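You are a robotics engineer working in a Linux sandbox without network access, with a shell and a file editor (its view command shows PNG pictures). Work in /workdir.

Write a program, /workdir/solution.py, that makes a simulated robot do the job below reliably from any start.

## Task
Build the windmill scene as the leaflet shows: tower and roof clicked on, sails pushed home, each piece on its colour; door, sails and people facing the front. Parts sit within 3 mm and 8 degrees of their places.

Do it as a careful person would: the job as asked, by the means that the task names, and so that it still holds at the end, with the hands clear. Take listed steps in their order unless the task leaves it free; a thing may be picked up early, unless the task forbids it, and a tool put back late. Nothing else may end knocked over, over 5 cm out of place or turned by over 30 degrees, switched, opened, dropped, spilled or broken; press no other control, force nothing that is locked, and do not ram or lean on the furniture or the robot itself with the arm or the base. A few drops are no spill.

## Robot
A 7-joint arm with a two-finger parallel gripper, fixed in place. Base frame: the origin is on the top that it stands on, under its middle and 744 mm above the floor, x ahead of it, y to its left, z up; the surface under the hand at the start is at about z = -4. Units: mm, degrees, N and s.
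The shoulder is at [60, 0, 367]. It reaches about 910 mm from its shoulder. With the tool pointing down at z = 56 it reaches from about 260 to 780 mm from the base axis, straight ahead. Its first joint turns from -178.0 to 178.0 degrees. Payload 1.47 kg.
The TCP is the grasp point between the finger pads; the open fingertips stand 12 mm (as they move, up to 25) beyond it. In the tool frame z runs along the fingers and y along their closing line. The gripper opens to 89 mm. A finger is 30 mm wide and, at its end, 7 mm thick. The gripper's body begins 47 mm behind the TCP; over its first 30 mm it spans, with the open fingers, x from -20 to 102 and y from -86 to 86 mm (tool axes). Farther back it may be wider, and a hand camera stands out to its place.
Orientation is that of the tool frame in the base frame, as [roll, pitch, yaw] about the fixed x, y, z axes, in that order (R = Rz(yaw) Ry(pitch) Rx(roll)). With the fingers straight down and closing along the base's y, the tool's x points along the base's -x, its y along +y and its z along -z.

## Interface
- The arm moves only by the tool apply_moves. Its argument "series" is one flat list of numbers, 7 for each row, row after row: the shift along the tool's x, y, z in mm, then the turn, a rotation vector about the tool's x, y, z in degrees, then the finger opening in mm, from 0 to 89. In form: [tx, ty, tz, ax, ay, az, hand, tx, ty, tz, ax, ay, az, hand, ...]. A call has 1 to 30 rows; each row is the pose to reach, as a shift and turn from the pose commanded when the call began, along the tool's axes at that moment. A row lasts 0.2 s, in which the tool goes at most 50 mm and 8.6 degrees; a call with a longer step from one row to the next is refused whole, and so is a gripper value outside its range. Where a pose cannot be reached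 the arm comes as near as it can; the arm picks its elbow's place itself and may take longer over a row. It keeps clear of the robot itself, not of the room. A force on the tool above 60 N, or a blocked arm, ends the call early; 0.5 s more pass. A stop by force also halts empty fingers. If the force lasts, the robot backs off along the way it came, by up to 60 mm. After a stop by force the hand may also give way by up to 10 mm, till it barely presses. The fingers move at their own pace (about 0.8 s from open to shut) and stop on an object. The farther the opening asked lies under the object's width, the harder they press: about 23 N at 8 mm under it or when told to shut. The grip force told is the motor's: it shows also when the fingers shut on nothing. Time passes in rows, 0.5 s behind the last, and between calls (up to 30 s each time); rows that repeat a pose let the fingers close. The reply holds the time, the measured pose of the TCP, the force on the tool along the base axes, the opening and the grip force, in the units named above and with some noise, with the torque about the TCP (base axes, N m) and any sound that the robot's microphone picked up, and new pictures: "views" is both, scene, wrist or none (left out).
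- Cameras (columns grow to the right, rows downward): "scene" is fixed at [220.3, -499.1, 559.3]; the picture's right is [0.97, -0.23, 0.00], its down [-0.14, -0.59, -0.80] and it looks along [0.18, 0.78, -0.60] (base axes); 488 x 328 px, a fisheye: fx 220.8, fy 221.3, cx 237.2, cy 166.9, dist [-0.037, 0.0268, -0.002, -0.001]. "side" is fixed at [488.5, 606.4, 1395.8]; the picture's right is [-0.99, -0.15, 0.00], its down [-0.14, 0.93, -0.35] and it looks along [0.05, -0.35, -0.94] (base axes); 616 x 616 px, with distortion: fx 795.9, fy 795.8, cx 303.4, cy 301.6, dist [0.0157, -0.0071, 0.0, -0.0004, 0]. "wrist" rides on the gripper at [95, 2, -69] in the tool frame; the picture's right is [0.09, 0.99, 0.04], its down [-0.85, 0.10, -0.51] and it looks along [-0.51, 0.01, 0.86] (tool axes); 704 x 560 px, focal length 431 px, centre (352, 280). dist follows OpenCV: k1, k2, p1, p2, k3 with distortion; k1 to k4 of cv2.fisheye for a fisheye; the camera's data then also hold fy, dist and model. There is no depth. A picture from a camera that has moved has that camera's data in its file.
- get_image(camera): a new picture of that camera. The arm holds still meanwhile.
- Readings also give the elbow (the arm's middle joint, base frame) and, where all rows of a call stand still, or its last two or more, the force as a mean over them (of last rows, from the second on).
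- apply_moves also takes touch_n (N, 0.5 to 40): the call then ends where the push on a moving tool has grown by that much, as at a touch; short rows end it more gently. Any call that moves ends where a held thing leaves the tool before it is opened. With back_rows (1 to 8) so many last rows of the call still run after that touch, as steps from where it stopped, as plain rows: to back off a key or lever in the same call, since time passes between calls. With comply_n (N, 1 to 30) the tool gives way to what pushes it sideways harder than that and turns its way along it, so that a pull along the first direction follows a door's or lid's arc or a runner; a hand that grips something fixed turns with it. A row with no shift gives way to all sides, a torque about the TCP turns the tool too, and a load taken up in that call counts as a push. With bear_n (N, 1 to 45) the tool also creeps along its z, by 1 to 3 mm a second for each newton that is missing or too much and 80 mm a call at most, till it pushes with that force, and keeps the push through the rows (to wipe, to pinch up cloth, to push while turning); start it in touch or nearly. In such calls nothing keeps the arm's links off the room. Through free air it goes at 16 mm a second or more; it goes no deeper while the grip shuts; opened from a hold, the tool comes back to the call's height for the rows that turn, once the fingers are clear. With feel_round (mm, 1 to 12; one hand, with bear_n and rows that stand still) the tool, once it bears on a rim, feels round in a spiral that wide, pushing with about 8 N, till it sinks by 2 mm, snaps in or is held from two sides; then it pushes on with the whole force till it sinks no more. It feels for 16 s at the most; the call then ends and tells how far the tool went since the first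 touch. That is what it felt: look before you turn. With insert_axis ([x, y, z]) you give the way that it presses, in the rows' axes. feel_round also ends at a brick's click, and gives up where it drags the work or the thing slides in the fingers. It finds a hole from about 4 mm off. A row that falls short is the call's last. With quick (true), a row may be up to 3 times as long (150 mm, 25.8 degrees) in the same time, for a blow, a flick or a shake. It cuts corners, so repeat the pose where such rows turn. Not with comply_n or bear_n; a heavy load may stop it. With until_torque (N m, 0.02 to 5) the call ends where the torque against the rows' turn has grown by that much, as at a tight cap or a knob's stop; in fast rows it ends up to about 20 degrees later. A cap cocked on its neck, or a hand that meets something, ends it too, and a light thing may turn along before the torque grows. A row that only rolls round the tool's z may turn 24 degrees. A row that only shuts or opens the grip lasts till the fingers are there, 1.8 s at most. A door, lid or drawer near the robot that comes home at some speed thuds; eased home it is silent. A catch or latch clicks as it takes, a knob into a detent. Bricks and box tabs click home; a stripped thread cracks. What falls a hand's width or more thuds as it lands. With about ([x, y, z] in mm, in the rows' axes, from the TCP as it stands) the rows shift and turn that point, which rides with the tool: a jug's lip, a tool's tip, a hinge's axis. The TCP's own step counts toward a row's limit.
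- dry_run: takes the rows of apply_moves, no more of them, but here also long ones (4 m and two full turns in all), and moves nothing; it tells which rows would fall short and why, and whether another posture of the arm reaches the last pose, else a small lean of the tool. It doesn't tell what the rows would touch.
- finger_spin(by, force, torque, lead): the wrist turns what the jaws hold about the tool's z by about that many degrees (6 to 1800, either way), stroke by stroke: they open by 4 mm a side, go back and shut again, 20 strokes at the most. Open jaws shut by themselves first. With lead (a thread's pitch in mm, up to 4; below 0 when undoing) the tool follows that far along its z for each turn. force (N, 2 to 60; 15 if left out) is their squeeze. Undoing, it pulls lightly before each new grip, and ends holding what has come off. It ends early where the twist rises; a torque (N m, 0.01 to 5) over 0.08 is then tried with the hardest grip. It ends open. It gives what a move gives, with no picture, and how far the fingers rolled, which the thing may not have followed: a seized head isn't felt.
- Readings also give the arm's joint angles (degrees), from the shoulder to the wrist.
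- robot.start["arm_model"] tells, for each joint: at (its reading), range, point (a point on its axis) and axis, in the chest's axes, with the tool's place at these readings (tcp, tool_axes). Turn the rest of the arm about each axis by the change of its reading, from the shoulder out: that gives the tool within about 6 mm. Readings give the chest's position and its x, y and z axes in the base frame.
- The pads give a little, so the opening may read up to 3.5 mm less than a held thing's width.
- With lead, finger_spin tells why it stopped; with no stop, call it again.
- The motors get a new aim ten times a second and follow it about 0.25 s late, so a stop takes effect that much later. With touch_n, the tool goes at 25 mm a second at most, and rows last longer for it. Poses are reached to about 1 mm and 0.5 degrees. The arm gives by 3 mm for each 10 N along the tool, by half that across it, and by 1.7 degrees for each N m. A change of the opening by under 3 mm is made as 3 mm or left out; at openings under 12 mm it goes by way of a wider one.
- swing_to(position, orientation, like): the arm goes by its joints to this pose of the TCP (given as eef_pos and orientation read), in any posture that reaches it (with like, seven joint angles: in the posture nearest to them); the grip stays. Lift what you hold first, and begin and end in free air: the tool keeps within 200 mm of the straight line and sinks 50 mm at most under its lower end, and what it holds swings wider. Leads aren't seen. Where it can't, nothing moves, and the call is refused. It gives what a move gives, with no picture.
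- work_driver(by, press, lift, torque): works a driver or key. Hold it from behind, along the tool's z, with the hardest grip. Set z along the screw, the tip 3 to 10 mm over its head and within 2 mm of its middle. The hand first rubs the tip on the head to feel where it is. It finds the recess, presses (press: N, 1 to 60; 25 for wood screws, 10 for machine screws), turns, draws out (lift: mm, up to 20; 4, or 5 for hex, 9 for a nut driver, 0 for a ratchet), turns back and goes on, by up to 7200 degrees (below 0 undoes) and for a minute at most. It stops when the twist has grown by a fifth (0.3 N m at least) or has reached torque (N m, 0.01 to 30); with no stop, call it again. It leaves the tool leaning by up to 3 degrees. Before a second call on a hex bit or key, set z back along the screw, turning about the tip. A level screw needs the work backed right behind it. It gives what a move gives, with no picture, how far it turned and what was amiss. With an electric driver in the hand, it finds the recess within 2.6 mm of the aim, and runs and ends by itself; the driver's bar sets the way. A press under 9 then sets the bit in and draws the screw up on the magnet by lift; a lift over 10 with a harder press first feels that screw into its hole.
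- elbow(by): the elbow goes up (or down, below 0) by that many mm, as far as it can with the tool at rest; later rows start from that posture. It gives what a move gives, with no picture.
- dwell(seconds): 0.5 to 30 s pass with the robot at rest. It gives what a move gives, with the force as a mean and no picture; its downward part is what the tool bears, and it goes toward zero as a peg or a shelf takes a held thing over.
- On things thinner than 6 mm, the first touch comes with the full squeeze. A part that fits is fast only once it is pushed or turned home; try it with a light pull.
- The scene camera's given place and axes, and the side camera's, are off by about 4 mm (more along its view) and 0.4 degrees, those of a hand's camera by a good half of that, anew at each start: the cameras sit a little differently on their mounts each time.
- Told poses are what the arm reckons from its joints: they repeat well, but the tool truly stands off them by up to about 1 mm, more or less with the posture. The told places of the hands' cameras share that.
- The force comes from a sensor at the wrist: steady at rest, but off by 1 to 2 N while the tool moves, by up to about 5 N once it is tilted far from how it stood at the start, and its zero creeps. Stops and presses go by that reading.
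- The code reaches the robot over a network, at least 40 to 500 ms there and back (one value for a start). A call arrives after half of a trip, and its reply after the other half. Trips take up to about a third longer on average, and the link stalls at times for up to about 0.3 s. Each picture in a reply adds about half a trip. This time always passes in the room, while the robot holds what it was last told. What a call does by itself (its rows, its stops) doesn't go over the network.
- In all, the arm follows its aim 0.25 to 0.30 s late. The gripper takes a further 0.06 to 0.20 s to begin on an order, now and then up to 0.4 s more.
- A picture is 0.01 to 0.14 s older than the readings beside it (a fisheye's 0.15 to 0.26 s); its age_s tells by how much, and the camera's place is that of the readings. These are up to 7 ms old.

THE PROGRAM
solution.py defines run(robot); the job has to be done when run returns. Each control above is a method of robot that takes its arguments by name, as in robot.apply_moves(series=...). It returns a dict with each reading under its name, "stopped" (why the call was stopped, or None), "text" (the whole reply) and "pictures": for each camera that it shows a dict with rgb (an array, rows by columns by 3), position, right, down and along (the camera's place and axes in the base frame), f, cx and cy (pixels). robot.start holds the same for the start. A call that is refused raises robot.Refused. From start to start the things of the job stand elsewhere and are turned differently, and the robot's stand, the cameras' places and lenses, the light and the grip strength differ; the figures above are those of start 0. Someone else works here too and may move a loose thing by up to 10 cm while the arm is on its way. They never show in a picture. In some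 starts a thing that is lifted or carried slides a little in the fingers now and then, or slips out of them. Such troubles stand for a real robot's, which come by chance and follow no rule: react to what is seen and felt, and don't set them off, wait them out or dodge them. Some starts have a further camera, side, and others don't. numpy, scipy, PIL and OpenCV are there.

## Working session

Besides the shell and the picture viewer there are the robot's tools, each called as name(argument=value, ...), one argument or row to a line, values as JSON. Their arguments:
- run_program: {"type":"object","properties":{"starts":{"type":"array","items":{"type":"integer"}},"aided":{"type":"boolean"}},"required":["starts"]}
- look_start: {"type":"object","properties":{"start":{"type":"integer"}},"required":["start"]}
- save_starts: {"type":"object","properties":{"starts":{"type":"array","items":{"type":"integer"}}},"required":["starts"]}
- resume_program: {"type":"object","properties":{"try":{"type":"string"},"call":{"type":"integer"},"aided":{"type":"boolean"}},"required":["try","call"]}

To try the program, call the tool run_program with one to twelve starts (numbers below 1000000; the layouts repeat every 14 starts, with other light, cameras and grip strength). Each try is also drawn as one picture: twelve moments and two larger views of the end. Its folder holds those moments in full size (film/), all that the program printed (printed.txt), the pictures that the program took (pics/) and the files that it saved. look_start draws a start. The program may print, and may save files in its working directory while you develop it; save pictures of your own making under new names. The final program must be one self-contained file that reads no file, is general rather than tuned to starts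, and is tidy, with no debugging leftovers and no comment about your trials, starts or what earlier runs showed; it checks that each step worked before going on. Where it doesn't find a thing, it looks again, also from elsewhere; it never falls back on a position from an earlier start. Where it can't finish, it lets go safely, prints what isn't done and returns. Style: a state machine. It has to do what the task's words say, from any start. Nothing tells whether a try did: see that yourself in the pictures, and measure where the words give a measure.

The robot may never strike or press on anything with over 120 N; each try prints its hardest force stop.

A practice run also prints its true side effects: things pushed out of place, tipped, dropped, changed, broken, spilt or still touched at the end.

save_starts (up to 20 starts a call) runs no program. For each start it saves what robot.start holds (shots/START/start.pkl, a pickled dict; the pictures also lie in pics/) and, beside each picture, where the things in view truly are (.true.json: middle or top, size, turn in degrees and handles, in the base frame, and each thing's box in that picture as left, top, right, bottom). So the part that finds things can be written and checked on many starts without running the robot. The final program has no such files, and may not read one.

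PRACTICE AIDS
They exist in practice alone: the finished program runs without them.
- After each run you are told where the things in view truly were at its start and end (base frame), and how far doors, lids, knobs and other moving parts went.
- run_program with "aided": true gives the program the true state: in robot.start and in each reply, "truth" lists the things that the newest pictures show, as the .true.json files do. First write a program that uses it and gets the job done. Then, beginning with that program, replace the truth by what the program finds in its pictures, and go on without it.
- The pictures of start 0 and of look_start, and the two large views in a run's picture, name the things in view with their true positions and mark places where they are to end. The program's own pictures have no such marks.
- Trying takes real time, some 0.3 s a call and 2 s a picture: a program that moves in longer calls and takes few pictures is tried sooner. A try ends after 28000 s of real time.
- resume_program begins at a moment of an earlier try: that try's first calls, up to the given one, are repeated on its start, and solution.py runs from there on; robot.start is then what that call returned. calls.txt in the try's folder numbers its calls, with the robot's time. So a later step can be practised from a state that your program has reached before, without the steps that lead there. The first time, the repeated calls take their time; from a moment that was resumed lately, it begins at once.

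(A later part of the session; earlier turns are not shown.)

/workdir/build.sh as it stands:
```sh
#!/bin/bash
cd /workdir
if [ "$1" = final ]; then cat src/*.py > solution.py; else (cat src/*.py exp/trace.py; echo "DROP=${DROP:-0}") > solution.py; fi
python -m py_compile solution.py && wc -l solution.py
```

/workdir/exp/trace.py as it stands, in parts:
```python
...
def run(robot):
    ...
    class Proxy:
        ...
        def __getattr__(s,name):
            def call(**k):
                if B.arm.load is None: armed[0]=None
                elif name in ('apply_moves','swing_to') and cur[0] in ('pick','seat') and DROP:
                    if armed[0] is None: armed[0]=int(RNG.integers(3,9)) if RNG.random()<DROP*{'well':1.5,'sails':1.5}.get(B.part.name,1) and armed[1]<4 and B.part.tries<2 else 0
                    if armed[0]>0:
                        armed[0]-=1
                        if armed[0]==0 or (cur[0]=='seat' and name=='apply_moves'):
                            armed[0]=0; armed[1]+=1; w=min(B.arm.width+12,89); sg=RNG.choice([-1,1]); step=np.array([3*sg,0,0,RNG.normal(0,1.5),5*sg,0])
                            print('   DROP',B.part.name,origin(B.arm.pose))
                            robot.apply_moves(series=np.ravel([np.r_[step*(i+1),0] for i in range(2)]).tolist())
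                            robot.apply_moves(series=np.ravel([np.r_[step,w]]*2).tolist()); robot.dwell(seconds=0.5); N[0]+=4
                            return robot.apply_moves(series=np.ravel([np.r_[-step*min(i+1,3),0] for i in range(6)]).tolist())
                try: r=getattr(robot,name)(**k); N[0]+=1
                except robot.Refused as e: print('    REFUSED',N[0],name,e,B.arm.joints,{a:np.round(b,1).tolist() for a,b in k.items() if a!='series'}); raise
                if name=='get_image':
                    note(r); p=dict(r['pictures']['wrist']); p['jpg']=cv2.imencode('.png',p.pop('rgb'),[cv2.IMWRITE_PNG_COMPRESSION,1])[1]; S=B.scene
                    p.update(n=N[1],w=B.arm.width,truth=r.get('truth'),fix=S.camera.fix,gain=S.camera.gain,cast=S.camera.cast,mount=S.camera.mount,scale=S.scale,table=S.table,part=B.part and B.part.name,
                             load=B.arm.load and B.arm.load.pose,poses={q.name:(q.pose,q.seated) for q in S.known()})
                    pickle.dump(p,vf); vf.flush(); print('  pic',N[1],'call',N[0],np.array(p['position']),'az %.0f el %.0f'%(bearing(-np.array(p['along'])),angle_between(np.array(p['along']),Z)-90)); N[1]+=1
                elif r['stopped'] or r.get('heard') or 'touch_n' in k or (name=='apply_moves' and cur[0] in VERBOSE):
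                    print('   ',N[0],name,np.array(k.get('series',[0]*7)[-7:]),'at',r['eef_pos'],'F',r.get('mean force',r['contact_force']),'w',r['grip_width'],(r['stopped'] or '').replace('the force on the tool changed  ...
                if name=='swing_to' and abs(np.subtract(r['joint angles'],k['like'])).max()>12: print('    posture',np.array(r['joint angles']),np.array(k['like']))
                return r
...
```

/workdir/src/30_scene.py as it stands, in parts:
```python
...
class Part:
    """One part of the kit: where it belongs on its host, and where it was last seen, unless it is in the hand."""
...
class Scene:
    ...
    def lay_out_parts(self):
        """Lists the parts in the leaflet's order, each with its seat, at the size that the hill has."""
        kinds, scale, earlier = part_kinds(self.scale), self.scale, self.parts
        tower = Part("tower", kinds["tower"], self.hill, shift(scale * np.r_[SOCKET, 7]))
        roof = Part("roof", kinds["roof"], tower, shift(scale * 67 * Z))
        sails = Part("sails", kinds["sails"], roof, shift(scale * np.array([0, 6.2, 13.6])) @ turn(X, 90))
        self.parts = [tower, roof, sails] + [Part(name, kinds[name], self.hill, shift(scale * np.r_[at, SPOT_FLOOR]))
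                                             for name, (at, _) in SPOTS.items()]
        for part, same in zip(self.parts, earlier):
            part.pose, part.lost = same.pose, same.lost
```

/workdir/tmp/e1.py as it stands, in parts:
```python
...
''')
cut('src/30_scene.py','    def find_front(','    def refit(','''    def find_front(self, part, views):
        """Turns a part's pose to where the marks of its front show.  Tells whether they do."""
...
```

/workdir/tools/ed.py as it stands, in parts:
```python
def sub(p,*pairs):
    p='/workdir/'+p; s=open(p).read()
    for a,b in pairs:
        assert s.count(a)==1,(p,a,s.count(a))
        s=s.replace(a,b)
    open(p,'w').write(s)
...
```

```bash
cd /workdir && sed -n 110,220p src/20_view.py; sed -n 1,60p src/40_body.py
```

```text
        peak = (here >= before) & (here > after)
        merit = peak * contrast ** 2 / (contrast ** 2 + 0.12 ** 2) * np.sqrt(0.02 + agreement)
        row, best = np.arange(len(point)), (merit * np.exp(-0.5 * (steps[4:-4] / reach) ** 2)).argmax(1)
        before, here, after = before[row, best], here[row, best], after[row, best]
        fine = np.clip(0.25 * (after - before) / np.maximum(2 * here - before - after, 1e-6), -0.25, 0.25)
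        return Matches(point, pixel + (steps[4:-4][best] + fine)[:, None] * normal, normal, length, merit[row, best])


def fit_outline(shape, views, frames_for, spread, reaches):
    """Finds the numbers for which frames_for(numbers), the shape's frames in the cameras, suit the pictures.

    The numbers are expected within their spread of zero, but clear pictures overrule that.
    """
    spread = np.asarray(spread, float)
    numbers = np.zeros(len(spread))
    for reach in reaches:
        frames = frames_for(numbers)
        slopes = np.array([(frames_for(numbers + step) - frames) / 1e-4 for step in 1e-4 * np.eye(len(spread))])
        matches = [view.match_outline(shape, frame, reach) for view, frame in zip(views, frames)]
        rows, misses = [], []
        for view, frame, slope, match in zip(views, frames, slopes.swapaxes(0, 1), matches):
            local = carry(frame, match.point)
            pull = np.c_[match.normal, -dot(match.normal, local[:, :2]) / local[:, 2]] * view.focal / local[:, 2:]
            rows.append(dot(carry(slope, match.point), pull).T)
            misses.append(dot(match.pixel - view.pixels(local), match.normal))
        rows, misses, match = np.vstack(rows), np.concatenate(misses), joined(matches)
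        step = 0 * numbers
        for tolerance in np.maximum(reach / np.arange(2, 8), 0.5):
            trust = match.length * match.merit / (1 + ((misses - rows @ step) / tolerance) ** 2)
            prior = 4 / (spread ** 2 + (numbers + step) ** 2 / 4)
            information = (rows.T * trust) @ rows + np.diag(prior)
            step = np.linalg.solve(information, (rows.T * trust) @ misses - prior * numbers)
        numbers = numbers + step
    support = match.length * match.merit @ np.exp(-0.5 * (misses - rows @ step) ** 2) / (match.length.sum() + 20)
    return Fit(numbers, support)


SPOKES = np.float32(heading(np.arange(0, 360, 30))[:, :2])


def resemblance(shape, views, poses, least_seen=0.7):
    """How well the pictures suit each pose, from 0 to 1: the right paints within the outline, and not round it."""
    total, weight = np.zeros((2, len(poses)))
    for view in views:
        frames = np.float32(inverse(view.pose) @ poses)
        nearest = (np.einsum("ni,nij->nj", origin(frames), frames[:, :3, :3]) @ SIGHTS.T).argmin(1)
        places, paints = (table[nearest] for table in shape.samples)
        points = carry(frames, places)
        clear, like = view.sample(points, paints)
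        rim = np.arange(len(poses))[:, None], (SPOKES @ view.pixels(points).swapaxes(1, 2)).argmax(2)
        spill = view.sample(points[rim] + np.pad(7 * SPOKES, ((0, 0), (0, 1))), paints[rim])
        total += like.mean(1) * (1 - 0.8 * spill[1].sum(1) / (spill[0].sum(1) + 1))
        weight += clear.mean(1)
    return total / np.maximum(weight, least_seen)


def sight(shape, views, pose, pivot, spread, reaches=(5, 3, 2)):
    """The pose near this one that suits the pictures best, and how well they bear out its outline and paints."""
    if not views:
        return Sighting(pose, 0)
    cameras = inverse(np.array([view.pose for view in views]))
    fit = fit_outline(shape, views, lambda twist: cameras @ twisted(pose, twist, pivot), spread, reaches)
    pose = twisted(pose, fit.numbers, pivot)
    return Sighting(pose, np.sqrt(fit.support * resemblance(shape, views, pose[None], 0.3)[0]))


def climb(shape, views, poses, middle, jitter):
    """Improves the best of some poses by ever smaller random steps.  Gives the best found, and its resemblance."""
    random, scores = np.random.default_rng(0), resemblance(shape, views, poses)
    for count, size in ((8, 1), (8, 0.8), (5, 0.6), (3, 0.45), (2, 0.3), (1, 0.2)):
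        best = np.resize(poses[np.argsort(-scores)[:count]], (120 // count, count, 4, 4))
        twists = size * np.multiply(jitter, random.normal(size=best.shape[:2] + (6,)))
        twists[0] = 0
        tried = twisted(best, twists, shift(carry(best, middle)))
        scores = resemblance(shape, views, tried.reshape(-1, 4, 4)).reshape(-1, count)
        poses, scores = tried[scores.argmax(0), np.arange(count)], scores.max(0)
    return poses[0], scores[0]


def spun(kind, pose):
    """The pose; for the sails, which spin easily, also others that are turned about their axis."""
    return pose @ turn(Z, np.arange(-42, 43, 6) if kind.spins else [0])


def painted(shape, paints, view, pose):
    """The patches of some paints that a view sees, placed in its camera's frame; their areas are shares of them all."""
    patches, frame = pick(shape.patches, np.isin(shape.patches.paint, paints)), inverse(view.pose) @ pose
    seen = shape.patches_seen(origin(inverse(frame)), patches)
    return seen._replace(middle=carry(frame, seen.middle), area=seen.area / patches.area.sum())


def front_evidence(kind, view, poses):
    """For each pose, how far a picture shows the marks of the front just where they would be."""
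    back, *marks = kind.marks
    if kind.press:
        view = view.tinted(kind.shape, back, poses[0])
    evidence = np.zeros(len(poses))
    for row, pose in enumerate(poses):
        seen = painted(kind.shape, marks, view, pose)
        clear, like = view.sample(seen.middle, seen.paint)
        evidence[row] = seen.area @ (like * like / (like + view.sample(seen.middle, back)[1] + 0.05) - 0.35 * clear)
    return np.maximum(evidence, 0.3 * evidence)


def basin_evidence(kind, view, pose):
    """Above zero where a picture shows a basin within the rim of a part's top, below where that is plain."""
    frame = inverse(view.pose) @ pose
    rings = carry(frame, kind.height * Z + kind.radius * np.multiply.outer([0.35, 0.85], heading(SPINS)))
    if angle_between(rotate(frame, Z), -origin(frame)) > 62 or not view.shows(rings).all():
        return 0
    return norm(np.subtract(*np.median(view.tones(rings), 1))) - 0.15

# ---------------------------------------------------------------- the robot's body

WIDE_OPEN = 89
FAR = 30                # gaps beyond this count alike

# Boxes are rows of (x from, x to, y from, y to, z from, z to, radius of the edges) in their link's frame.
HAND = [(-22, 28, -53, 53, -85, -47, 6), (-38, 38, -53, 53, -155, -85, 16), (-57, -30, -16, 16, -124, -83, 2),
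        (70, 113, -24, 22, -106, -57, 8), (30, 85, -12, 12, -135, -90, 8), (-20, 20, -62, 0, -185, -150, 8),
        (-42, 42, -42, 42, -310, -115, 40)]
UPPER_ARM = [(-60, 60, -60, 60, -300, 0, 58), (-10, 110, -100, 100, -60, 60, 55)]
FOREARM = [(-50, 50, -75, 116, -60, 50, 35), (-50, 50, -50, 116, -330, 0, 45)]
WRIST = [(-120, 50, -70, 60, -50, 50, 45)]


def fingertip(opening):
    """How far the fingertips stand beyond the TCP: the fingers swing on links of 55 mm."""
    return np.sqrt(55 ** 2 - (opening / 2 - 8.9) ** 2) - 30.5


def finger_boxes(opening):
    inner, tip = opening / 2, fingertip(opening)
    spans = [(0, 7.5, -10, 0), (0, 14.5, -45, -10), (2, 25, -58, -36), (min(0, 8.5 - opening / 4), 41, -100, -52)]
    return [(-16, 16, *sorted((side * (inner + a), side * (inner + b))), tip + back, tip + front, 2)
            for side in (-1, 1) for a, b, back, front in spans]


def box_gaps(points, boxes):
    """Distances of points from boxes, negative inside."""
    radius = boxes[..., 6]
    beyond = np.maximum(boxes[..., 0:6:2] - points, points - boxes[..., 1:6:2]) + radius[..., None]
    outside = np.maximum(beyond, 0)
    return np.sqrt(np.einsum("...i,...i", outside, outside)) - radius


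def lowest(poses, boxes):
    """How low some boxes reach in each pose of their frame."""
    boxes = np.asarray(boxes)
    core = boxes[:, :6].reshape(-1, 3, 2) + boxes[:, 6, None, None] * [1, -1]
    return ((poses[:, None, 2, :3, None] * core).min(3).sum(2) - boxes[:, 6]).min(1) + poses[:, 2, 3]


def box_corners(box):
    return np.array(list(product(box[0:2], box[2:4], box[4:6])), float)


def column(middle, radius, top):
    angle, height = lattice((0, 360, 700 / radius), (0, top, 14)).T
    return np.add(middle, radius * heading(angle) + height[:, None] * Z)


# The robot's own stand: its plate, the foot under it and the mast behind.
PLATE = (-145, 144, -131, 226, 76, 104)
STAND = np.vstack([lattice((*PLATE[0:2], 9), (*PLATE[2:4], 9), (*PLATE[4:6], 28)),
                   column((0, 0, 0), 116, 76), column((-108, 178, 0), 45, 900)])


class Obstacles:
    """Points that the robot has to keep clear of, in bundles of neighbours, and the table top."""
```

```bash
cd /workdir && python - <<'E'
import sys; sys.path.insert(0,'tools')
from ed import sub
sub('src/30_scene.py',('Part("sails", kinds["sails"]','Part("sail cross", kinds["sails"]'))
sub('exp/trace.py',("'sails':1.5","'sail cross':1.5"))
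E
./build.sh final; awk 'length>120' solution.py | wc -l; python -m pyflakes solution.py 2>&1 | head; cp solution.py tmp/final_a.py; grep -n "'sails'" tools/audit.py tools/dev.py tools/show.py | head
```

```text
2209 solution.py
0
python3.13: No module named pyflakes
tools/audit.py:10:            yaw=abs(float(m[7])) if int(m[9])<15 and k not in('search','searchS') and (m[2]!='sails') else 0
tools/dev.py:26:    if name=='sail cross': return 'sails'
tools/dev.py:32:    SH={'hill':Shape(hill_skins()),'tower':Shape(tower_skins()),'roof':Shape(roof_skins()),'sails':Shape(sails_skins()),'cypress':Shape(cypress_skins()),'sack':Shape(sack_skins()),'well':Shape(well_skins())}
```

run_program(
  starts=[118,119,120,121,122,123,124,125,126,127],
)

```text
start 118: the program ran to its end; ended at 836 s after 522 calls; force stops 0; side effects: none; picture: runs/035_start118/film.png
truly, at the start (base frame, mm): plaster hill middle [210.0, 363.0, 9.0], turned 173.0 degrees; sail cross middle [511.0, 649.0, 42.0], turned 157.0 degrees; clay cypress middle [444.0, -18.0, 54.0], turned -70.0 degrees; clay cypress middle [441.0, 77.0, 54.0], turned -100.0 degrees; brown shepherd figure middle [364.0, 46.0, 34.0], turned -21.0 degrees; red drummer figure middle [420.0, 135.0, 34.0], turned -164.0 degrees; clay well middle [468.0, 293.0, 12.0], turned 142.0 degrees; clay sack middle [190.0, 20.0, 20.0], turned 109.0 degrees; white miller figure middle [304.0, 170.0, 34.0], turned -107.0 degrees; purple lavender seller figure middle [267.0, -104.0, 34.0], turned 85.0 degrees; blue water carrier figure middle [441.0, 231.0, 34.0], turned 17.0 degrees; mill tower middle [150.0, 581.0, 25.0], turned 130.0 degrees; mill roof middle [350.0, 649.0, 32.0], turned -45.0 degrees
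truly, at the end (base frame, mm): plaster hill middle [211.0, 364.0, 9.0], turned 172.0 degrees; sail cross middle [272.0, 345.0, 150.0], turned 173.0 degrees; clay cypress middle [344.0, 294.0, 72.0], turned -126.0 degrees; clay cypress middle [64.0, 331.0, 72.0], turned 29.0 degrees; brown shepherd figure middle [186.0, 317.0, 51.0], turned 172.0 degrees; red drummer figure middle [125.0, 325.0, 51.0], turned 172.0 degrees; clay well middle [98.0, 382.0, 30.0], turned 134.0 degrees; clay sack middle [358.0, 396.0, 38.0], turned -168.0 degrees; white miller figure middle [200.0, 418.0, 51.0], turned 173.0 degrees; purple lavender seller figure middle [138.0, 427.0, 51.0], turned 172.0 degrees; blue water carrier figure middle [78.0, 436.0, 51.0], turned 171.0 degrees; mill tower middle [269.0, 320.0, 73.0], turned 172.0 degrees; mill roof middle [269.0, 320.0, 161.0], turned 173.0 degrees
The scene is built.

start 119: the program ran to its end; ended at 1138 s after 741 calls; force stops 0; side effects: none; picture: runs/035_start119/film.png
truly, at the start (base frame, mm): plaster hill middle [187.0, 452.0, 6.0], turned -2.0 degrees; sail cross middle [404.0, 659.0, 40.0], turned 68.0 degrees; clay cypress middle [202.0, 277.0, 53.0], turned -107.0 degrees; clay cypress middle [438.0, 20.0, 53.0], turned -117.0 degrees; brown shepherd figure middle [231.0, 49.0, 32.0], turned 175.0 degrees; red drummer figure middle [342.0, 57.0, 32.0], turned 6.0 degrees; clay well middle [368.0, 270.0, 9.0], turned -53.0 degrees; clay sack middle [251.0, -55.0, 18.0], turned 152.0 degrees; white miller figure middle [435.0, 256.0, 32.0], turned 170.0 degrees; purple lavender seller figure middle [344.0, 217.0, 32.0], turned -110.0 degrees; blue water carrier figure middle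 [110.0, 253.0, 32.0], turned -106.0 degrees; mill tower middle [218.0, 717.0, 23.0], turned 179.0 degrees; mill roof middle [191.0, 609.0, 30.0], turned -26.0 degrees; leaflet middle [584.0, 312.0, 135.0], turned -94.0 degrees; sail holder middle [404.0, 659.0, 18.0], turned -85.0 degrees
truly, at the end (base frame, mm): plaster hill middle [187.0, 452.0, 6.0], turned -2.0 degrees; sail cross middle [121.0, 465.0, 155.0], turned 94.0 degrees; clay cypress middle [338.0, 501.0, 72.0], turned -174.0 degrees; clay cypress middle [40.0, 512.0, 72.0], turned 16.0 degrees; brown shepherd figure middle [209.0, 504.0, 50.0], turned -3.0 degrees; red drummer figure middle [274.0, 502.0, 50.0], turned -1.0 degrees; clay well middle [308.0, 447.0, 27.0], turned 128.0 degrees; clay sack middle [36.0, 403.0, 36.0], turned 124.0 degrees; white miller figure middle [204.0, 396.0, 50.0], turned -2.0 degrees; purple lavender seller figure middle [270.0, 393.0, 50.0], turned -2.0 degrees; blue water carrier figure middle [335.0, 391.0, 50.0], turned -1.0 degrees; mill tower middle [121.0, 493.0, 73.0], turned 0.0 degrees; mill roof middle [121.0, 493.0, 167.0], turned 0.0 degrees
trim: the hill is no longer where it was
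The scene is built.

start 120: the program ran to its end; ended at 939 s after 546 calls; force stops 0; side effects: none; picture: runs/035_start120/film.png
truly, at the start (base frame, mm): plaster hill middle [373.0, 332.0, 6.0], turned -92.0 degrees; sail cross middle [516.0, 602.0, 24.0], turned -179.0 degrees; clay cypress middle [266.0, 62.0, 48.0], turned -113.0 degrees; clay cypress middle [209.0, 156.0, 48.0], turned -123.0 degrees; brown shepherd figure middle [355.0, -32.0, 29.0], turned 176.0 degrees; red drummer figure middle [402.0, -120.0, 29.0], turned 78.0 degrees; clay well middle [282.0, -135.0, 9.0], turned 113.0 degrees; clay sack middle [414.0, 19.0, 17.0], turned -80.0 degrees; white miller figure middle [428.0, 102.0, 29.0], turned 28.0 degrees; purple lavender seller figure middle [294.0, -73.0, 29.0], turned -132.0 degrees; blue water carrier figure middle [359.0, 91.0, 29.0], turned -132.0 degrees; mill tower middle [331.0, 614.0, 21.0], turned -7.0 degrees; mill roof middle [201.0, 314.0, 28.0], turned 5.0 degrees; sail holder middle [452.0, 574.0, 17.0], turned -128.0 degrees; leaflet middle [607.0, 255.0, 124.0], turned -93.0 degrees; steel thimble middle [490.0, 700.0, 7.0], turned -116.0 degrees
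truly, at the end (base frame, mm): plaster hill middle [373.0, 332.0, 6.0], turned -92.0 degrees; sail cross middle [384.0, 392.0, 139.0], turned 118.0 degrees; clay cypress middle [425.0, 464.0, 65.0], turned -41.0 degrees; clay cypress middle [417.0, 197.0, 65.0], turned -102.0 degrees; brown shepherd figure middle [419.0, 313.0, 46.0], turned -92.0 degrees; red drummer figure middle [418.0, 256.0, 46.0], turned -91.0 degrees; clay well middle [367.0, 224.0, 25.0], turned -46.0 degrees; clay sack middle [329.0, 468.0, 33.0], turned 97.0 degrees; white miller figure middle [323.0, 317.0, 46.0], turned -92.0 degrees; purple lavender seller figure middle [321.0, 258.0, 46.0], turned -92.0 degrees; blue water carrier figure middle [318.0, 200.0, 46.0], turned -90.0 degrees; mill tower middle [409.0, 391.0, 66.0], turned -92.0 degrees; mill roof middle [409.0, 391.0, 150.0], turned -92.0 degrees
The scene is built.

start 121: the program ran to its end; ended at 1123 s after 585 calls; force stops 0; side effects: none; picture: runs/035_start121/film.png
truly, at the start (base frame, mm): plaster hill middle [486.0, 142.0, 4.0], turned -129.0 degrees; sail cross middle [708.0, 319.0, 36.0], turned -131.0 degrees; clay cypress middle [364.0, -151.0, 48.0], turned -115.0 degrees; clay cypress middle [434.0, -291.0, 48.0], turned -123.0 degrees; brown shepherd figure middle [478.0, -103.0, 28.0], turned -54.0 degrees; red drummer figure middle [299.0, 276.0, 28.0], turned -119.0 degrees; clay well middle [210.0, 119.0, 7.0], turned 48.0 degrees; clay sack middle [336.0, 138.0, 15.0], turned 157.0 degrees; white miller figure middle [418.0, 329.0, 28.0], turned 94.0 degrees; purple lavender seller figure middle [293.0, -44.0, 28.0], turned -81.0 degrees; blue water carrier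 figure middle [320.0, 214.0, 28.0], turned 130.0 degrees; mill tower middle [453.0, 429.0, 20.0], turned 175.0 degrees; mill roof middle [589.0, 353.0, 27.0], turned -34.0 degrees; sail holder middle [708.0, 319.0, 15.0], turned -121.0 degrees
truly, at the end (base frame, mm): plaster hill middle [487.0, 142.0, 4.0], turned -129.0 degrees; sail cross middle [534.0, 185.0, 144.0], turned 51.0 degrees; clay cypress middle [615.0, 220.0, 66.0], turned -119.0 degrees; clay cypress middle [439.0, 1.0, 66.0], turned -14.0 degrees; brown shepherd figure middle [514.0, 96.0, 45.0], turned -130.0 degrees; red drummer figure middle [476.0, 49.0, 45.0], turned -130.0 degrees; clay well middle [414.0, 54.0, 24.0], turned 155.0 degrees; clay sack middle [536.0, 283.0, 32.0], turned -82.0 degrees; white miller figure middle [435.0, 160.0, 45.0], turned -128.0 degrees; purple lavender seller figure middle [396.0, 112.0, 45.0], turned -128.0 degrees; blue water carrier figure middle [359.0, 65.0, 45.0], turned -130.0 degrees; mill tower middle [554.0, 169.0, 67.0], turned -129.0 degrees; mill roof middle [554.0, 169.0, 155.0], turned -129.0 degrees
pick: the part slipped from the fingers
The scene is built.

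start 122: the program ran to its end; ended at 908 s after 546 calls; force stops 0; side effects: none; picture: runs/035_start122/film.png
truly, at the start (base frame, mm): plaster hill middle [507.0, 115.0, 5.0], turned -134.0 degrees; sail cross middle [707.0, 325.0, 38.0], turned -35.0 degrees; clay cypress middle [367.0, -129.0, 50.0], turned -148.0 degrees; clay cypress middle [197.0, -151.0, 50.0], turned -115.0 degrees; brown shepherd figure middle [289.0, -24.0, 30.0], turned -92.0 degrees; red drummer figure middle [321.0, -99.0, 30.0], turned 88.0 degrees; clay well middle [255.0, 69.0, 8.0], turned 79.0 degrees; clay sack middle [507.0, -231.0, 16.0], turned 46.0 degrees; white miller figure middle [213.0, -51.0, 30.0], turned -58.0 degrees; purple lavender seller figure middle [340.0, -173.0, 30.0], turned -90.0 degrees; blue water carrier figure middle [430.0, -172.0, 30.0], turned 147.0 degrees; mill tower middle [404.0, 277.0, 21.0], turned -163.0 degrees; mill roof middle [554.0, 440.0, 28.0], turned -113.0 degrees; leaflet middle [674.0, -26.0, 122.0], turned -133.0 degrees; sail holder middle [707.0, 325.0, 16.0], turned -113.0 degrees
truly, at the end (base frame, mm): plaster hill middle [507.0, 115.0, 5.0], turned -134.0 degrees; sail cross middle [558.0, 153.0, 146.0], turned -56.0 degrees; clay cypress middle [445.0, -22.0, 67.0], turned -160.0 degrees; clay cypress middle [642.0, 180.0, 67.0], turned -23.0 degrees; brown shepherd figure middle [529.0, 66.0, 47.0], turned -136.0 degrees; red drummer figure middle [486.0, 23.0, 47.0], turned -134.0 degrees; clay well middle [426.0, 34.0, 26.0], turned 172.0 degrees; clay sack middle [569.0, 251.0, 34.0], turned -114.0 degrees; white miller figure middle [455.0, 138.0, 47.0], turned -135.0 degrees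; purple lavender seller figure middle [413.0, 95.0, 47.0], turned -136.0 degrees; blue water carrier figure middle [370.0, 51.0, 47.0], turned -133.0 degrees; mill tower middle [577.0, 135.0, 69.0], turned -134.0 degrees; mill roof middle [577.0, 135.0, 157.0], turned -134.0 degrees
The scene is built.

start 123: the program ran to its end; ended at 907 s after 561 calls; force stops 0; side effects: none; picture: runs/035_start123/film.png
truly, at the start (base frame, mm): plaster hill middle [198.0, 460.0, 12.0], turned 15.0 degrees; sail cross middle [403.0, 736.0, 32.0], turned -8.0 degrees; clay cypress middle [143.0, 315.0, 58.0], turned -117.0 degrees; clay cypress middle [447.0, 39.0, 58.0], turned -57.0 degrees; brown shepherd figure middle [417.0, 198.0, 37.0], turned 112.0 degrees; red drummer figure middle [377.0, 263.0, 37.0], turned 46.0 degrees; clay well middle [330.0, 158.0, 15.0], turned 120.0 degrees; clay sack middle [280.0, 187.0, 23.0], turned -120.0 degrees; white miller figure middle [160.0, 100.0, 37.0], turned -69.0 degrees; purple lavender seller figure middle [350.0, 308.0, 37.0], turned 23.0 degrees; blue water carrier figure middle [409.0, 318.0, 37.0], turned -135.0 degrees; mill tower middle [191.0, 632.0, 28.0], turned -166.0 degrees; mill roof middle [117.0, 764.0, 35.0], turned 63.0 degrees; leaflet middle [559.0, 391.0, 133.0], turned -87.0 degrees
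truly, at the end (base frame, mm): plaster hill middle [198.0, 461.0, 12.0], turned 15.0 degrees; sail cross middle [133.0, 454.0, 155.0], turned -165.0 degrees; clay cypress middle [323.0, 548.0, 75.0], turned -145.0 degrees; clay cypress middle [46.0, 474.0, 75.0], turned 79.0 degrees; brown shepherd figure middle [204.0, 515.0, 55.0], turned 15.0 degrees; red drummer figure middle [263.0, 530.0, 55.0], turned 16.0 degrees; clay well middle [312.0, 489.0, 33.0], turned 22.0 degrees; clay sack middle [73.0, 373.0, 41.0], turned -170.0 degrees; white miller figure middle [230.0, 413.0, 55.0], turned 15.0 degrees; purple lavender seller figure middle [291.0, 430.0, 55.0], turned 14.0 degrees; blue water carrier figure middle [350.0, 446.0, 55.0], turned 15.0 degrees; mill tower middle [126.0, 480.0, 77.0], turned 12.0 degrees; mill roof middle [126.0, 480.0, 166.0], turned 15.0 degrees
The scene is built.

start 124: the program ran to its end; ended at 988 s after 613 calls; force stops 0; side effects: none; picture: runs/035_start124/film.png
truly, at the start (base frame, mm): plaster hill middle [359.0, 396.0, 4.0], turned -95.0 degrees; sail cross middle [432.0, 713.0, 35.0], turned -29.0 degrees; clay cypress middle [419.0, 52.0, 47.0], turned -73.0 degrees; clay cypress middle [435.0, 97.0, 47.0], turned -85.0 degrees; brown shepherd figure middle [553.0, 96.0, 27.0], turned -178.0 degrees; red drummer figure middle [294.0, 53.0, 27.0], turned -157.0 degrees; clay well middle [377.0, -21.0, 7.0], turned -29.0 degrees; clay sack middle [359.0, 139.0, 15.0], turned -128.0 degrees; white miller figure middle [257.0, 24.0, 27.0], turned -127.0 degrees; purple lavender seller figure middle [406.0, 191.0, 27.0], turned -159.0 degrees; blue water carrier figure middle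 [470.0, 362.0, 27.0], turned 96.0 degrees; mill tower middle [179.0, 386.0, 19.0], turned 27.0 degrees; mill roof middle [194.0, 497.0, 26.0], turned -38.0 degrees
truly, at the end (base frame, mm): plaster hill middle [359.0, 397.0, 4.0], turned -95.0 degrees; sail cross middle [374.0, 457.0, 138.0], turned -63.0 degrees; clay cypress middle [421.0, 527.0, 63.0], turned 11.0 degrees; clay cypress middle [396.0, 258.0, 63.0], turned -93.0 degrees; brown shepherd figure middle [405.0, 375.0, 44.0], turned -95.0 degrees; red drummer figure middle [399.0, 317.0, 44.0], turned -95.0 degrees; clay well middle [348.0, 287.0, 23.0], turned 132.0 degrees; clay sack middle [323.0, 536.0, 31.0], turned 92.0 degrees; white miller figure middle [307.0, 384.0, 44.0], turned -96.0 degrees; purple lavender seller figure middle [302.0, 326.0, 44.0], turned -96.0 degrees; blue water carrier figure middle [296.0, 268.0, 44.0], turned -94.0 degrees; mill tower middle [399.0, 454.0, 65.0], turned -95.0 degrees; mill roof middle [399.0, 454.0, 149.0], turned -95.0 degrees
The scene is built.

start 125: the program ran to its end; ended at 1187 s after 748 calls; force stops 0; side effects: none; picture: runs/035_start125/film.png
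truly, at the start (base frame, mm): plaster hill middle [310.0, 337.0, 6.0], turned -91.0 degrees; sail cross middle [392.0, 656.0, 32.0], turned -179.0 degrees; clay cypress middle [338.0, 29.0, 53.0], turned -65.0 degrees; clay cypress middle [478.0, 54.0, 53.0], turned -54.0 degrees; brown shepherd figure middle [262.0, -82.0, 32.0], turned 27.0 degrees; red drummer figure middle [413.0, 97.0, 32.0], turned 15.0 degrees; clay well middle [441.0, 287.0, 9.0], turned -30.0 degrees; clay sack middle [309.0, -62.0, 18.0], turned -3.0 degrees; white miller figure middle [182.0, 40.0, 32.0], turned 138.0 degrees; purple lavender seller figure middle [464.0, -25.0, 32.0], turned -74.0 degrees; blue water carrier figure middle [395.0, -43.0, 32.0], turned 121.0 degrees; mill tower middle [97.0, 422.0, 23.0], turned 113.0 degrees; mill roof middle [221.0, 576.0, 30.0], turned -6.0 degrees; leaflet middle [568.0, 336.0, 130.0], turned -88.0 degrees
truly, at the end (base frame, mm): plaster hill middle [310.0, 337.0, 6.0], turned -91.0 degrees; sail cross middle [321.0, 403.0, 153.0], turned -118.0 degrees; clay cypress middle [362.0, 189.0, 71.0], turned -95.0 degrees; clay cypress middle [365.0, 484.0, 71.0], turned 96.0 degrees; brown shepherd figure middle [361.0, 317.0, 50.0], turned -91.0 degrees; red drummer figure middle [361.0, 253.0, 50.0], turned -92.0 degrees; clay well middle [307.0, 217.0, 27.0], turned 169.0 degrees; clay sack middle [258.0, 485.0, 36.0], turned -178.0 degrees; white miller figure middle [255.0, 318.0, 50.0], turned -91.0 degrees; purple lavender seller figure middle [255.0, 254.0, 50.0], turned -91.0 degrees; blue water carrier figure middle [254.0, 190.0, 50.0], turned -90.0 degrees; mill tower middle [348.0, 403.0, 73.0], turned -91.0 degrees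; mill roof middle [348.0, 403.0, 165.0], turned -91.0 degrees
The scene is built.

start 126: the program ran to its end; ended at 1085 s after 660 calls; force stops 0; side effects: none; picture: runs/035_start126/film.png
truly, at the start (base frame, mm): plaster hill middle [598.0, 98.0, 9.0], turned -137.0 degrees; sail cross middle [843.0, 283.0, 44.0], turned 41.0 degrees; clay cypress middle [428.0, -306.0, 57.0], turned -134.0 degrees; clay cypress middle [387.0, -174.0, 57.0], turned -144.0 degrees; brown shepherd figure middle [601.0, -93.0, 35.0], turned 136.0 degrees; red drummer figure middle [171.0, -75.0, 35.0], turned -166.0 degrees; clay well middle [402.0, 190.0, 13.0], turned 133.0 degrees; clay sack middle [433.0, -157.0, 21.0], turned 162.0 degrees; white miller figure middle [444.0, -76.0, 35.0], turned -90.0 degrees; purple lavender seller figure middle [503.0, 199.0, 35.0], turned 127.0 degrees; blue water carrier figure middle [450.0, 278.0, 35.0], turned 103.0 degrees; mill tower middle [572.0, 319.0, 27.0], turned -135.0 degrees; mill roof middle [507.0, 424.0, 34.0], turned 27.0 degrees
truly, at the end (base frame, mm): plaster hill middle [598.0, 98.0, 9.0], turned -137.0 degrees; sail cross middle [655.0, 137.0, 158.0], turned -137.0 degrees; clay cypress middle [745.0, 162.0, 75.0], turned -98.0 degrees; clay cypress middle [528.0, -43.0, 75.0], turned -115.0 degrees; brown shepherd figure middle [621.0, 47.0, 54.0], turned -136.0 degrees; red drummer figure middle [574.0, 2.0, 54.0], turned -136.0 degrees; clay well middle [508.0, 16.0, 31.0], turned -41.0 degrees; clay sack middle [669.0, 240.0, 40.0], turned -2.0 degrees; white miller figure middle [545.0, 126.0, 54.0], turned -136.0 degrees; purple lavender seller figure middle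 [499.0, 81.0, 54.0], turned -137.0 degrees; blue water carrier figure middle [452.0, 36.0, 54.0], turned -136.0 degrees; mill tower middle [673.0, 117.0, 77.0], turned -137.0 degrees; mill roof middle [673.0, 117.0, 170.0], turned -137.0 degrees
pick: the part slipped from the fingers
pick: the part slipped from the fingers
The scene is built.

start 127: the program ran to its end; ended at 1032 s after 590 calls; force stops 0; side effects: none; picture: runs/035_start127/film.png
truly, at the start (base frame, mm): plaster hill middle [381.0, 226.0, 6.0], turned -23.0 degrees; sail cross middle [855.0, 177.0, 28.0], turned -26.0 degrees; clay cypress middle [208.0, -233.0, 47.0], turned -119.0 degrees; clay cypress middle [219.0, 62.0, 47.0], turned -137.0 degrees; brown shepherd figure middle [524.0, 44.0, 28.0], turned -129.0 degrees; red drummer figure middle [243.0, -127.0, 28.0], turned -108.0 degrees; clay well middle [393.0, -145.0, 9.0], turned -161.0 degrees; clay sack middle [197.0, -74.0, 16.0], turned -126.0 degrees; white miller figure middle [483.0, -289.0, 28.0], turned 166.0 degrees; purple lavender seller figure middle [302.0, -137.0, 28.0], turned 111.0 degrees; blue water carrier figure middle [296.0, 53.0, 28.0], turned -48.0 degrees; mill tower middle [567.0, 352.0, 21.0], turned -171.0 degrees; mill roof middle [544.0, 502.0, 27.0], turned -94.0 degrees
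truly, at the end (base frame, mm): plaster hill middle [381.0, 227.0, 6.0], turned -23.0 degrees; sail cross middle [331.0, 258.0, 134.0], turned 155.0 degrees; clay cypress middle [517.0, 218.0, 63.0], turned -68.0 degrees; clay cypress middle [281.0, 320.0, 63.0], turned -25.0 degrees; brown shepherd figure middle [414.0, 262.0, 44.0], turned -23.0 degrees; red drummer figure middle [465.0, 239.0, 44.0], turned -24.0 degrees; clay well middle [475.0, 184.0, 25.0], turned -33.0 degrees; clay sack middle [245.0, 236.0, 32.0], turned 130.0 degrees; white miller figure middle [376.0, 176.0, 44.0], turned -25.0 degrees; purple lavender seller figure middle [428.0, 154.0, 44.0], turned -25.0 degrees; blue water carrier figure middle [480.0, 132.0, 44.0], turned -25.0 degrees; mill tower middle [341.0, 280.0, 64.0], turned -27.0 degrees; mill roof middle [341.0, 280.0, 144.0], turned -25.0 degrees
The scene is built.
```

```bash
cd /workdir; ls runs/035_start118 runs/035_start118/film; ls runs/035_start118/pics | tail -4
python - <<'E'
import numpy as np
S={'lc':(-80.9,29.3),'rc':(80.9,29.3),'shep':(10.5,29.3),'drum':(45.7,29.3),'well':(65.6,-1.1),'sack':(-80.9,-29.3),'mill':(10.5,-29.3),'lav':(45.7,-29.3),'wat':(80.9,-29.3),'tower':(-36.5,20.5),'roof':(-36.5,20.5)}
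D={118:[(211,364,9,172),(272,345,150),(344,294,72),(64,331,72),(186,317,51),(125,325,51),(98,382,30),(358,396,38),(200,418,51),(138,427,51),(78,436,51),(269,320,73),(269,320,161)],
119:[(187,452,6,-2),(121,465,155),(40,512,72),(338,501,72),(209,504,50),(274,502,50),(308,447,27),(36,403,36),(204,396,50),(270,393,50),(335,391,50),(121,493,73),(121,493,167)],
120:[(373,332,6,-92),(384,392,139),(425,464,65),(417,197,65),(419,313,46),(418,256,46),(367,224,25),(329,468,33),(323,317,46),(321,258,46),(318,200,46),(409,391,66),(409,391,150)],
121:[(487,142,4,-129),(534,185,144),(615,220,66),(439,1,66),(514,96,45),(476,49,45),(414,54,24),(536,283,32),(435,160,45),(396,112,45),(359,65,45),(554,169,67),(554,169,155)],
122:[(507,115,5,-134),(558,153,146),(642,180,67),(445,-22,67),(529,66,47),(486,23,47),(426,34,26),(569,251,34),(455,138,47),(413,95,47),(370,51,47),(577,135,69),(577,135,157)],
123:[(198,461,12,15),(133,454,155),(46,474,75),(323,548,75),(204,515,55),(263,530,55),(312,489,33),(73,373,41),(230,413,55),(291,430,55),(350,446,55),(126,480,77),(126,480,166)],
124:[(359,397,4,-95),(374,457,138),(421,527,63),(396,258,63),(405,375,44),(399,317,44),(348,287,23),(323,536,31),(307,384,44),(302,326,44),(296,268,44),(399,454,65),(399,454,149)],
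125:[(310,337,6,-91),(321,403,153),(365,484,71),(362,189,71),(361,317,50),(361,253,50),(307,217,27),(258,485,36),(255,318,50),(255,254,50),(254,190,50),(348,403,73),(348,403,165)],
126:[(598,98,9,-137),(655,137,158),(745,162,75),(528,-43,75),(621,47,54),(574,2,54),(508,16,31),(669,240,40),(545,126,54),(499,81,54),(452,36,54),(673,117,77),(673,117,170)],
127:[(381,227,6,-23),(331,258,134),(281,320,63),(517,218,63),(414,262,44),(465,239,44),(475,184,25),(245,236,32),(376,176,44),(428,154,44),(480,132,44),(341,280,64),(341,280,144)]}
np.set_printoptions(precision=1,suppress=True,linewidth=200)
m=np.array([complex(*v) for v in S.values()])
for s,d in D.items():
    h=d[0]; p=np.array([complex(*q[:2]) for q in d[2:]])-complex(*h[:2]); k=(p@m.conj())/(m@m.conj()); sc=abs(k)
    sail=(complex(*d[1][:2])-complex(*d[-1][:2]))/k
    print(s,'worst xy %.1f mm'%abs(p-k*m).max(),'sails from roof (units) %.1f %.1f z %.1f'%(sail.real,sail.imag,(d[1][2]-h[2])/sc),'z',(np.array([q[2] for q in d[2:]])-h[2])/sc)
E
python - <<'E'
import glob,cv2,numpy as np
T=[]
for s in range(118,128):
    f=sorted(glob.glob(f'/workdir/runs/035_start{s}/pics/*wrist.png'),key=lambda f:int(f.split('/')[-1].split('_')[0]))[-4]
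    im=cv2.imread(f); im=(255*(im/255.)**0.65).astype(np.uint8); im=cv2.resize(im[40:520,72:632],(467,400),interpolation=cv2.INTER_AREA)
    cv2.putText(im,str(s),(5,22),0,0.7,(0,255,255),2); T.append(im)
T+= [0*T[0]]*2
cv2.imwrite('/workdir/tmp/a.png',np.vstack([np.hstack(T[i:i+4]) for i in (0,4,8)]))
E
```

```text
runs/035_start118:
calls.txt
film
film.png
pics
printed.txt
solution.py

runs/035_start118/film:
00_0s.png
01_37s.png
02_75s.png
03_97s.png
04_137s.png
05_194s.png
06_273s.png
07_382s.png
08_529s.png
09_622s.png
10_729s.png
11_836s.png
572_wrist.json
572_wrist.png
575_wrist.json
575_wrist.png
118 worst xy 1.7 mm sails from roof (units) 0.3 -14.4 z 80.6 z [36.  36.  24.  24.  12.  16.6 24.  24.  24.  36.6 86.9]
119 worst xy 1.8 mm sails from roof (units) 0.6 -15.1 z 80.5 z [35.7 35.7 23.8 23.8 11.3 16.2 23.8 23.8 23.8 36.2 87. ]
120 worst xy 1.8 mm sails from roof (units) -0.0 -15.1 z 80.5 z [35.7 35.7 24.2 24.2 11.5 16.3 24.2 24.2 24.2 36.3 87.1]
121 worst xy 1.5 mm sails from roof (units) 0.1 -14.7 z 80.6 z [35.7 35.7 23.6 23.6 11.5 16.1 23.6 23.6 23.6 36.3 86.9]
122 worst xy 2.7 mm sails from roof (units) 0.3 -15.0 z 80.7 z [35.5 35.5 24.  24.  12.  16.6 24.  24.  24.  36.6 87. ]
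123 worst xy 2.5 mm sails from roof (units) 0.1 -15.2 z 80.5 z [35.5 35.5 24.2 24.2 11.8 16.3 24.2 24.2 24.2 36.6 86.7]
124 worst xy 1.8 mm sails from roof (units) -0.3 -15.1 z 80.2 z [35.3 35.3 23.9 23.9 11.4 16.2 23.9 23.9 23.9 36.5 86.8]
125 worst xy 2.2 mm sails from roof (units) 0.2 -14.8 z 80.6 z [35.6 35.6 24.1 24.1 11.5 16.4 24.1 24.1 24.1 36.7 87.2]
126 worst xy 2.6 mm sails from roof (units) -0.3 -14.6 z 80.7 z [35.8 35.8 24.4 24.4 11.9 16.8 24.4 24.4 24.4 36.8 87.2]
127 worst xy 2.3 mm sails from roof (units) -0.2 -15.2 z 80.7 z [35.9 35.9 24.  24.  12.  16.4 24.  24.  24.  36.6 87. ]
```

View /workdir/tmp/a.png

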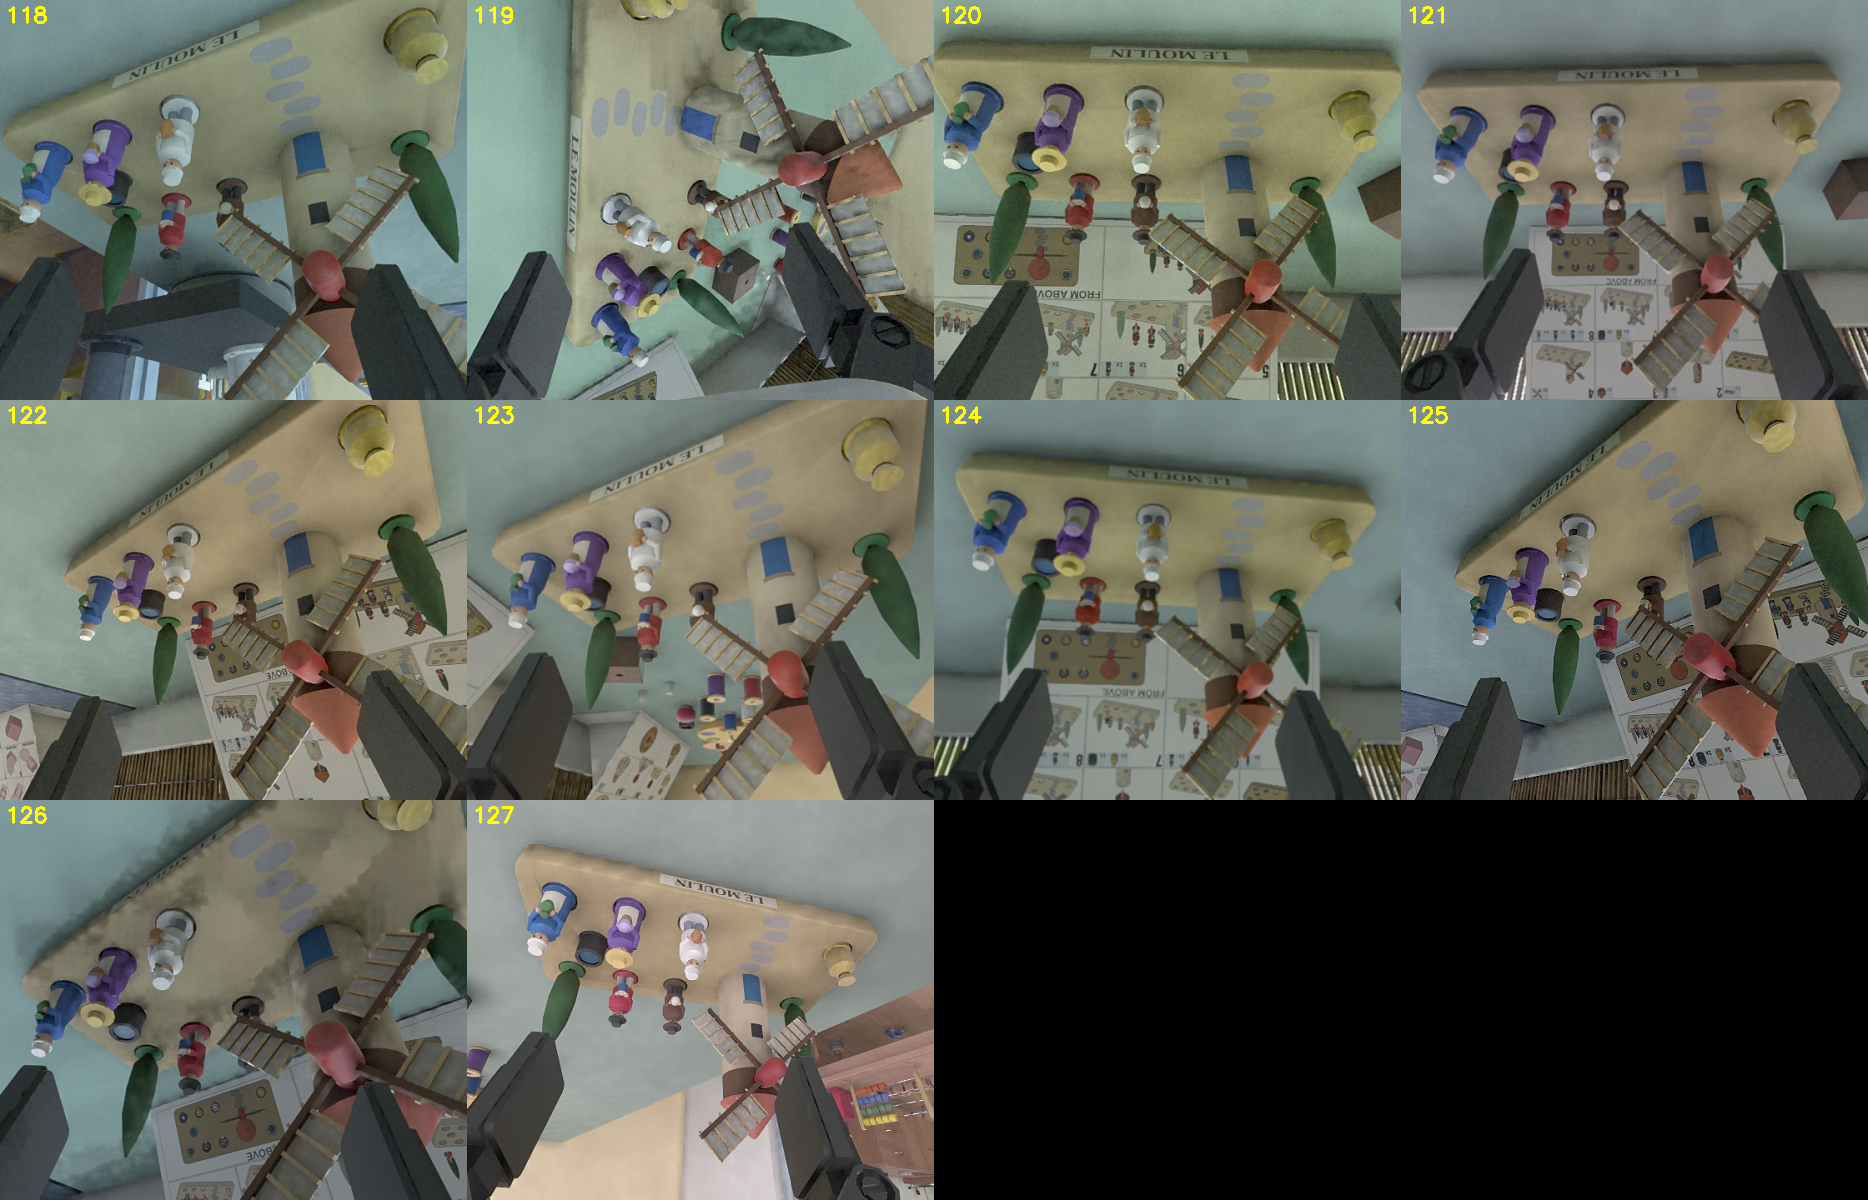

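```bash
cd /workdir && cat > tools/endcheck.py <<'E'
import numpy as np
F=-1.25
S={'lc':(-80.9,29.3),'rc':(80.9,29.3),'shep':(10.5,29.3+F),'drum':(45.7,29.3+F),'well':(65.6,-1.1),'sack':(-80.9,-29.3),'mill':(10.5,-29.3+F),'lav':(45.7,-29.3+F),'wat':(80.9,-29.3+F),'tower':(-36.5,20.5),'roof':(-36.5,20.5)}
m=np.array([complex(*v) for v in S.values()]); ZZ=np.array([35.7,35.7,24.1,24.1,11.7,16.4,24.1,24.1,24.1,36.5,87])
def check(D):
    for s,d in D.items():
        h=d[0]; p=np.array([complex(*q[:2]) for q in d[2:]])-complex(*h[:2])
        if abs(p[0]-p[5])>abs(p[1]-p[5]): p[[0,1]]=p[[1,0]]
        k=(p@m.conj())/(m@m.conj()); sc=abs(k); sail=(complex(*d[1][:2])-complex(*d[-1][:2]))/k
        print(s,'worst xy %.1f mm, z %.1f mm'%(abs(p-k*m).max(),abs(np.array([q[2] for q in d[2:]])-h[2]-sc*ZZ).max()),'sails %.1f mm'%(sc*np.hypot(abs(sail+14.8j),(d[1][2]-h[2])/sc-80.6)))
E
cd tools && python - <<'E'
from endcheck import *
check({122:[(507,115,5,-134),(558,153,146),(642,180,67),(445,-22,67),(529,66,47),(486,23,47),(426,34,26),(569,251,34),(455,138,47),(413,95,47),(370,51,47),(577,135,69),(577,135,157)],
123:[(198,461,12,15),(133,454,155),(46,474,75),(323,548,75),(204,515,55),(263,530,55),(312,489,33),(73,373,41),(230,413,55),(291,430,55),(350,446,55),(126,480,77),(126,480,166)],
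125:[(310,337,6,-91),(321,403,153),(365,484,71),(362,189,71),(361,317,50),(361,253,50),(307,217,27),(258,485,36),(255,318,50),(255,254,50),(254,190,50),(348,403,73),(348,403,165)],
126:[(598,98,9,-137),(655,137,158),(745,162,75),(528,-43,75),(621,47,54),(574,2,54),(508,16,31),(669,240,40),(545,126,54),(499,81,54),(452,36,54),(673,117,77),(673,117,170)],
127:[(381,227,6,-23),(331,258,134),(281,320,63),(517,218,63),(414,262,44),(465,239,44),(475,184,25),(245,236,32),(376,176,44),(428,154,44),(480,132,44),(341,280,64),(341,280,144)]})
E
cmp ../solution.py ../tmp/final_a.py && echo same
```

```text
122 worst xy 1.7 mm, z 0.6 mm sails 0.6 mm
123 worst xy 1.4 mm, z 0.5 mm sails 0.7 mm
125 worst xy 1.3 mm, z 0.5 mm sails 0.2 mm
126 worst xy 1.7 mm, z 0.8 mm sails 0.9 mm
127 worst xy 1.1 mm, z 0.5 mm sails 0.9 mm
same
```

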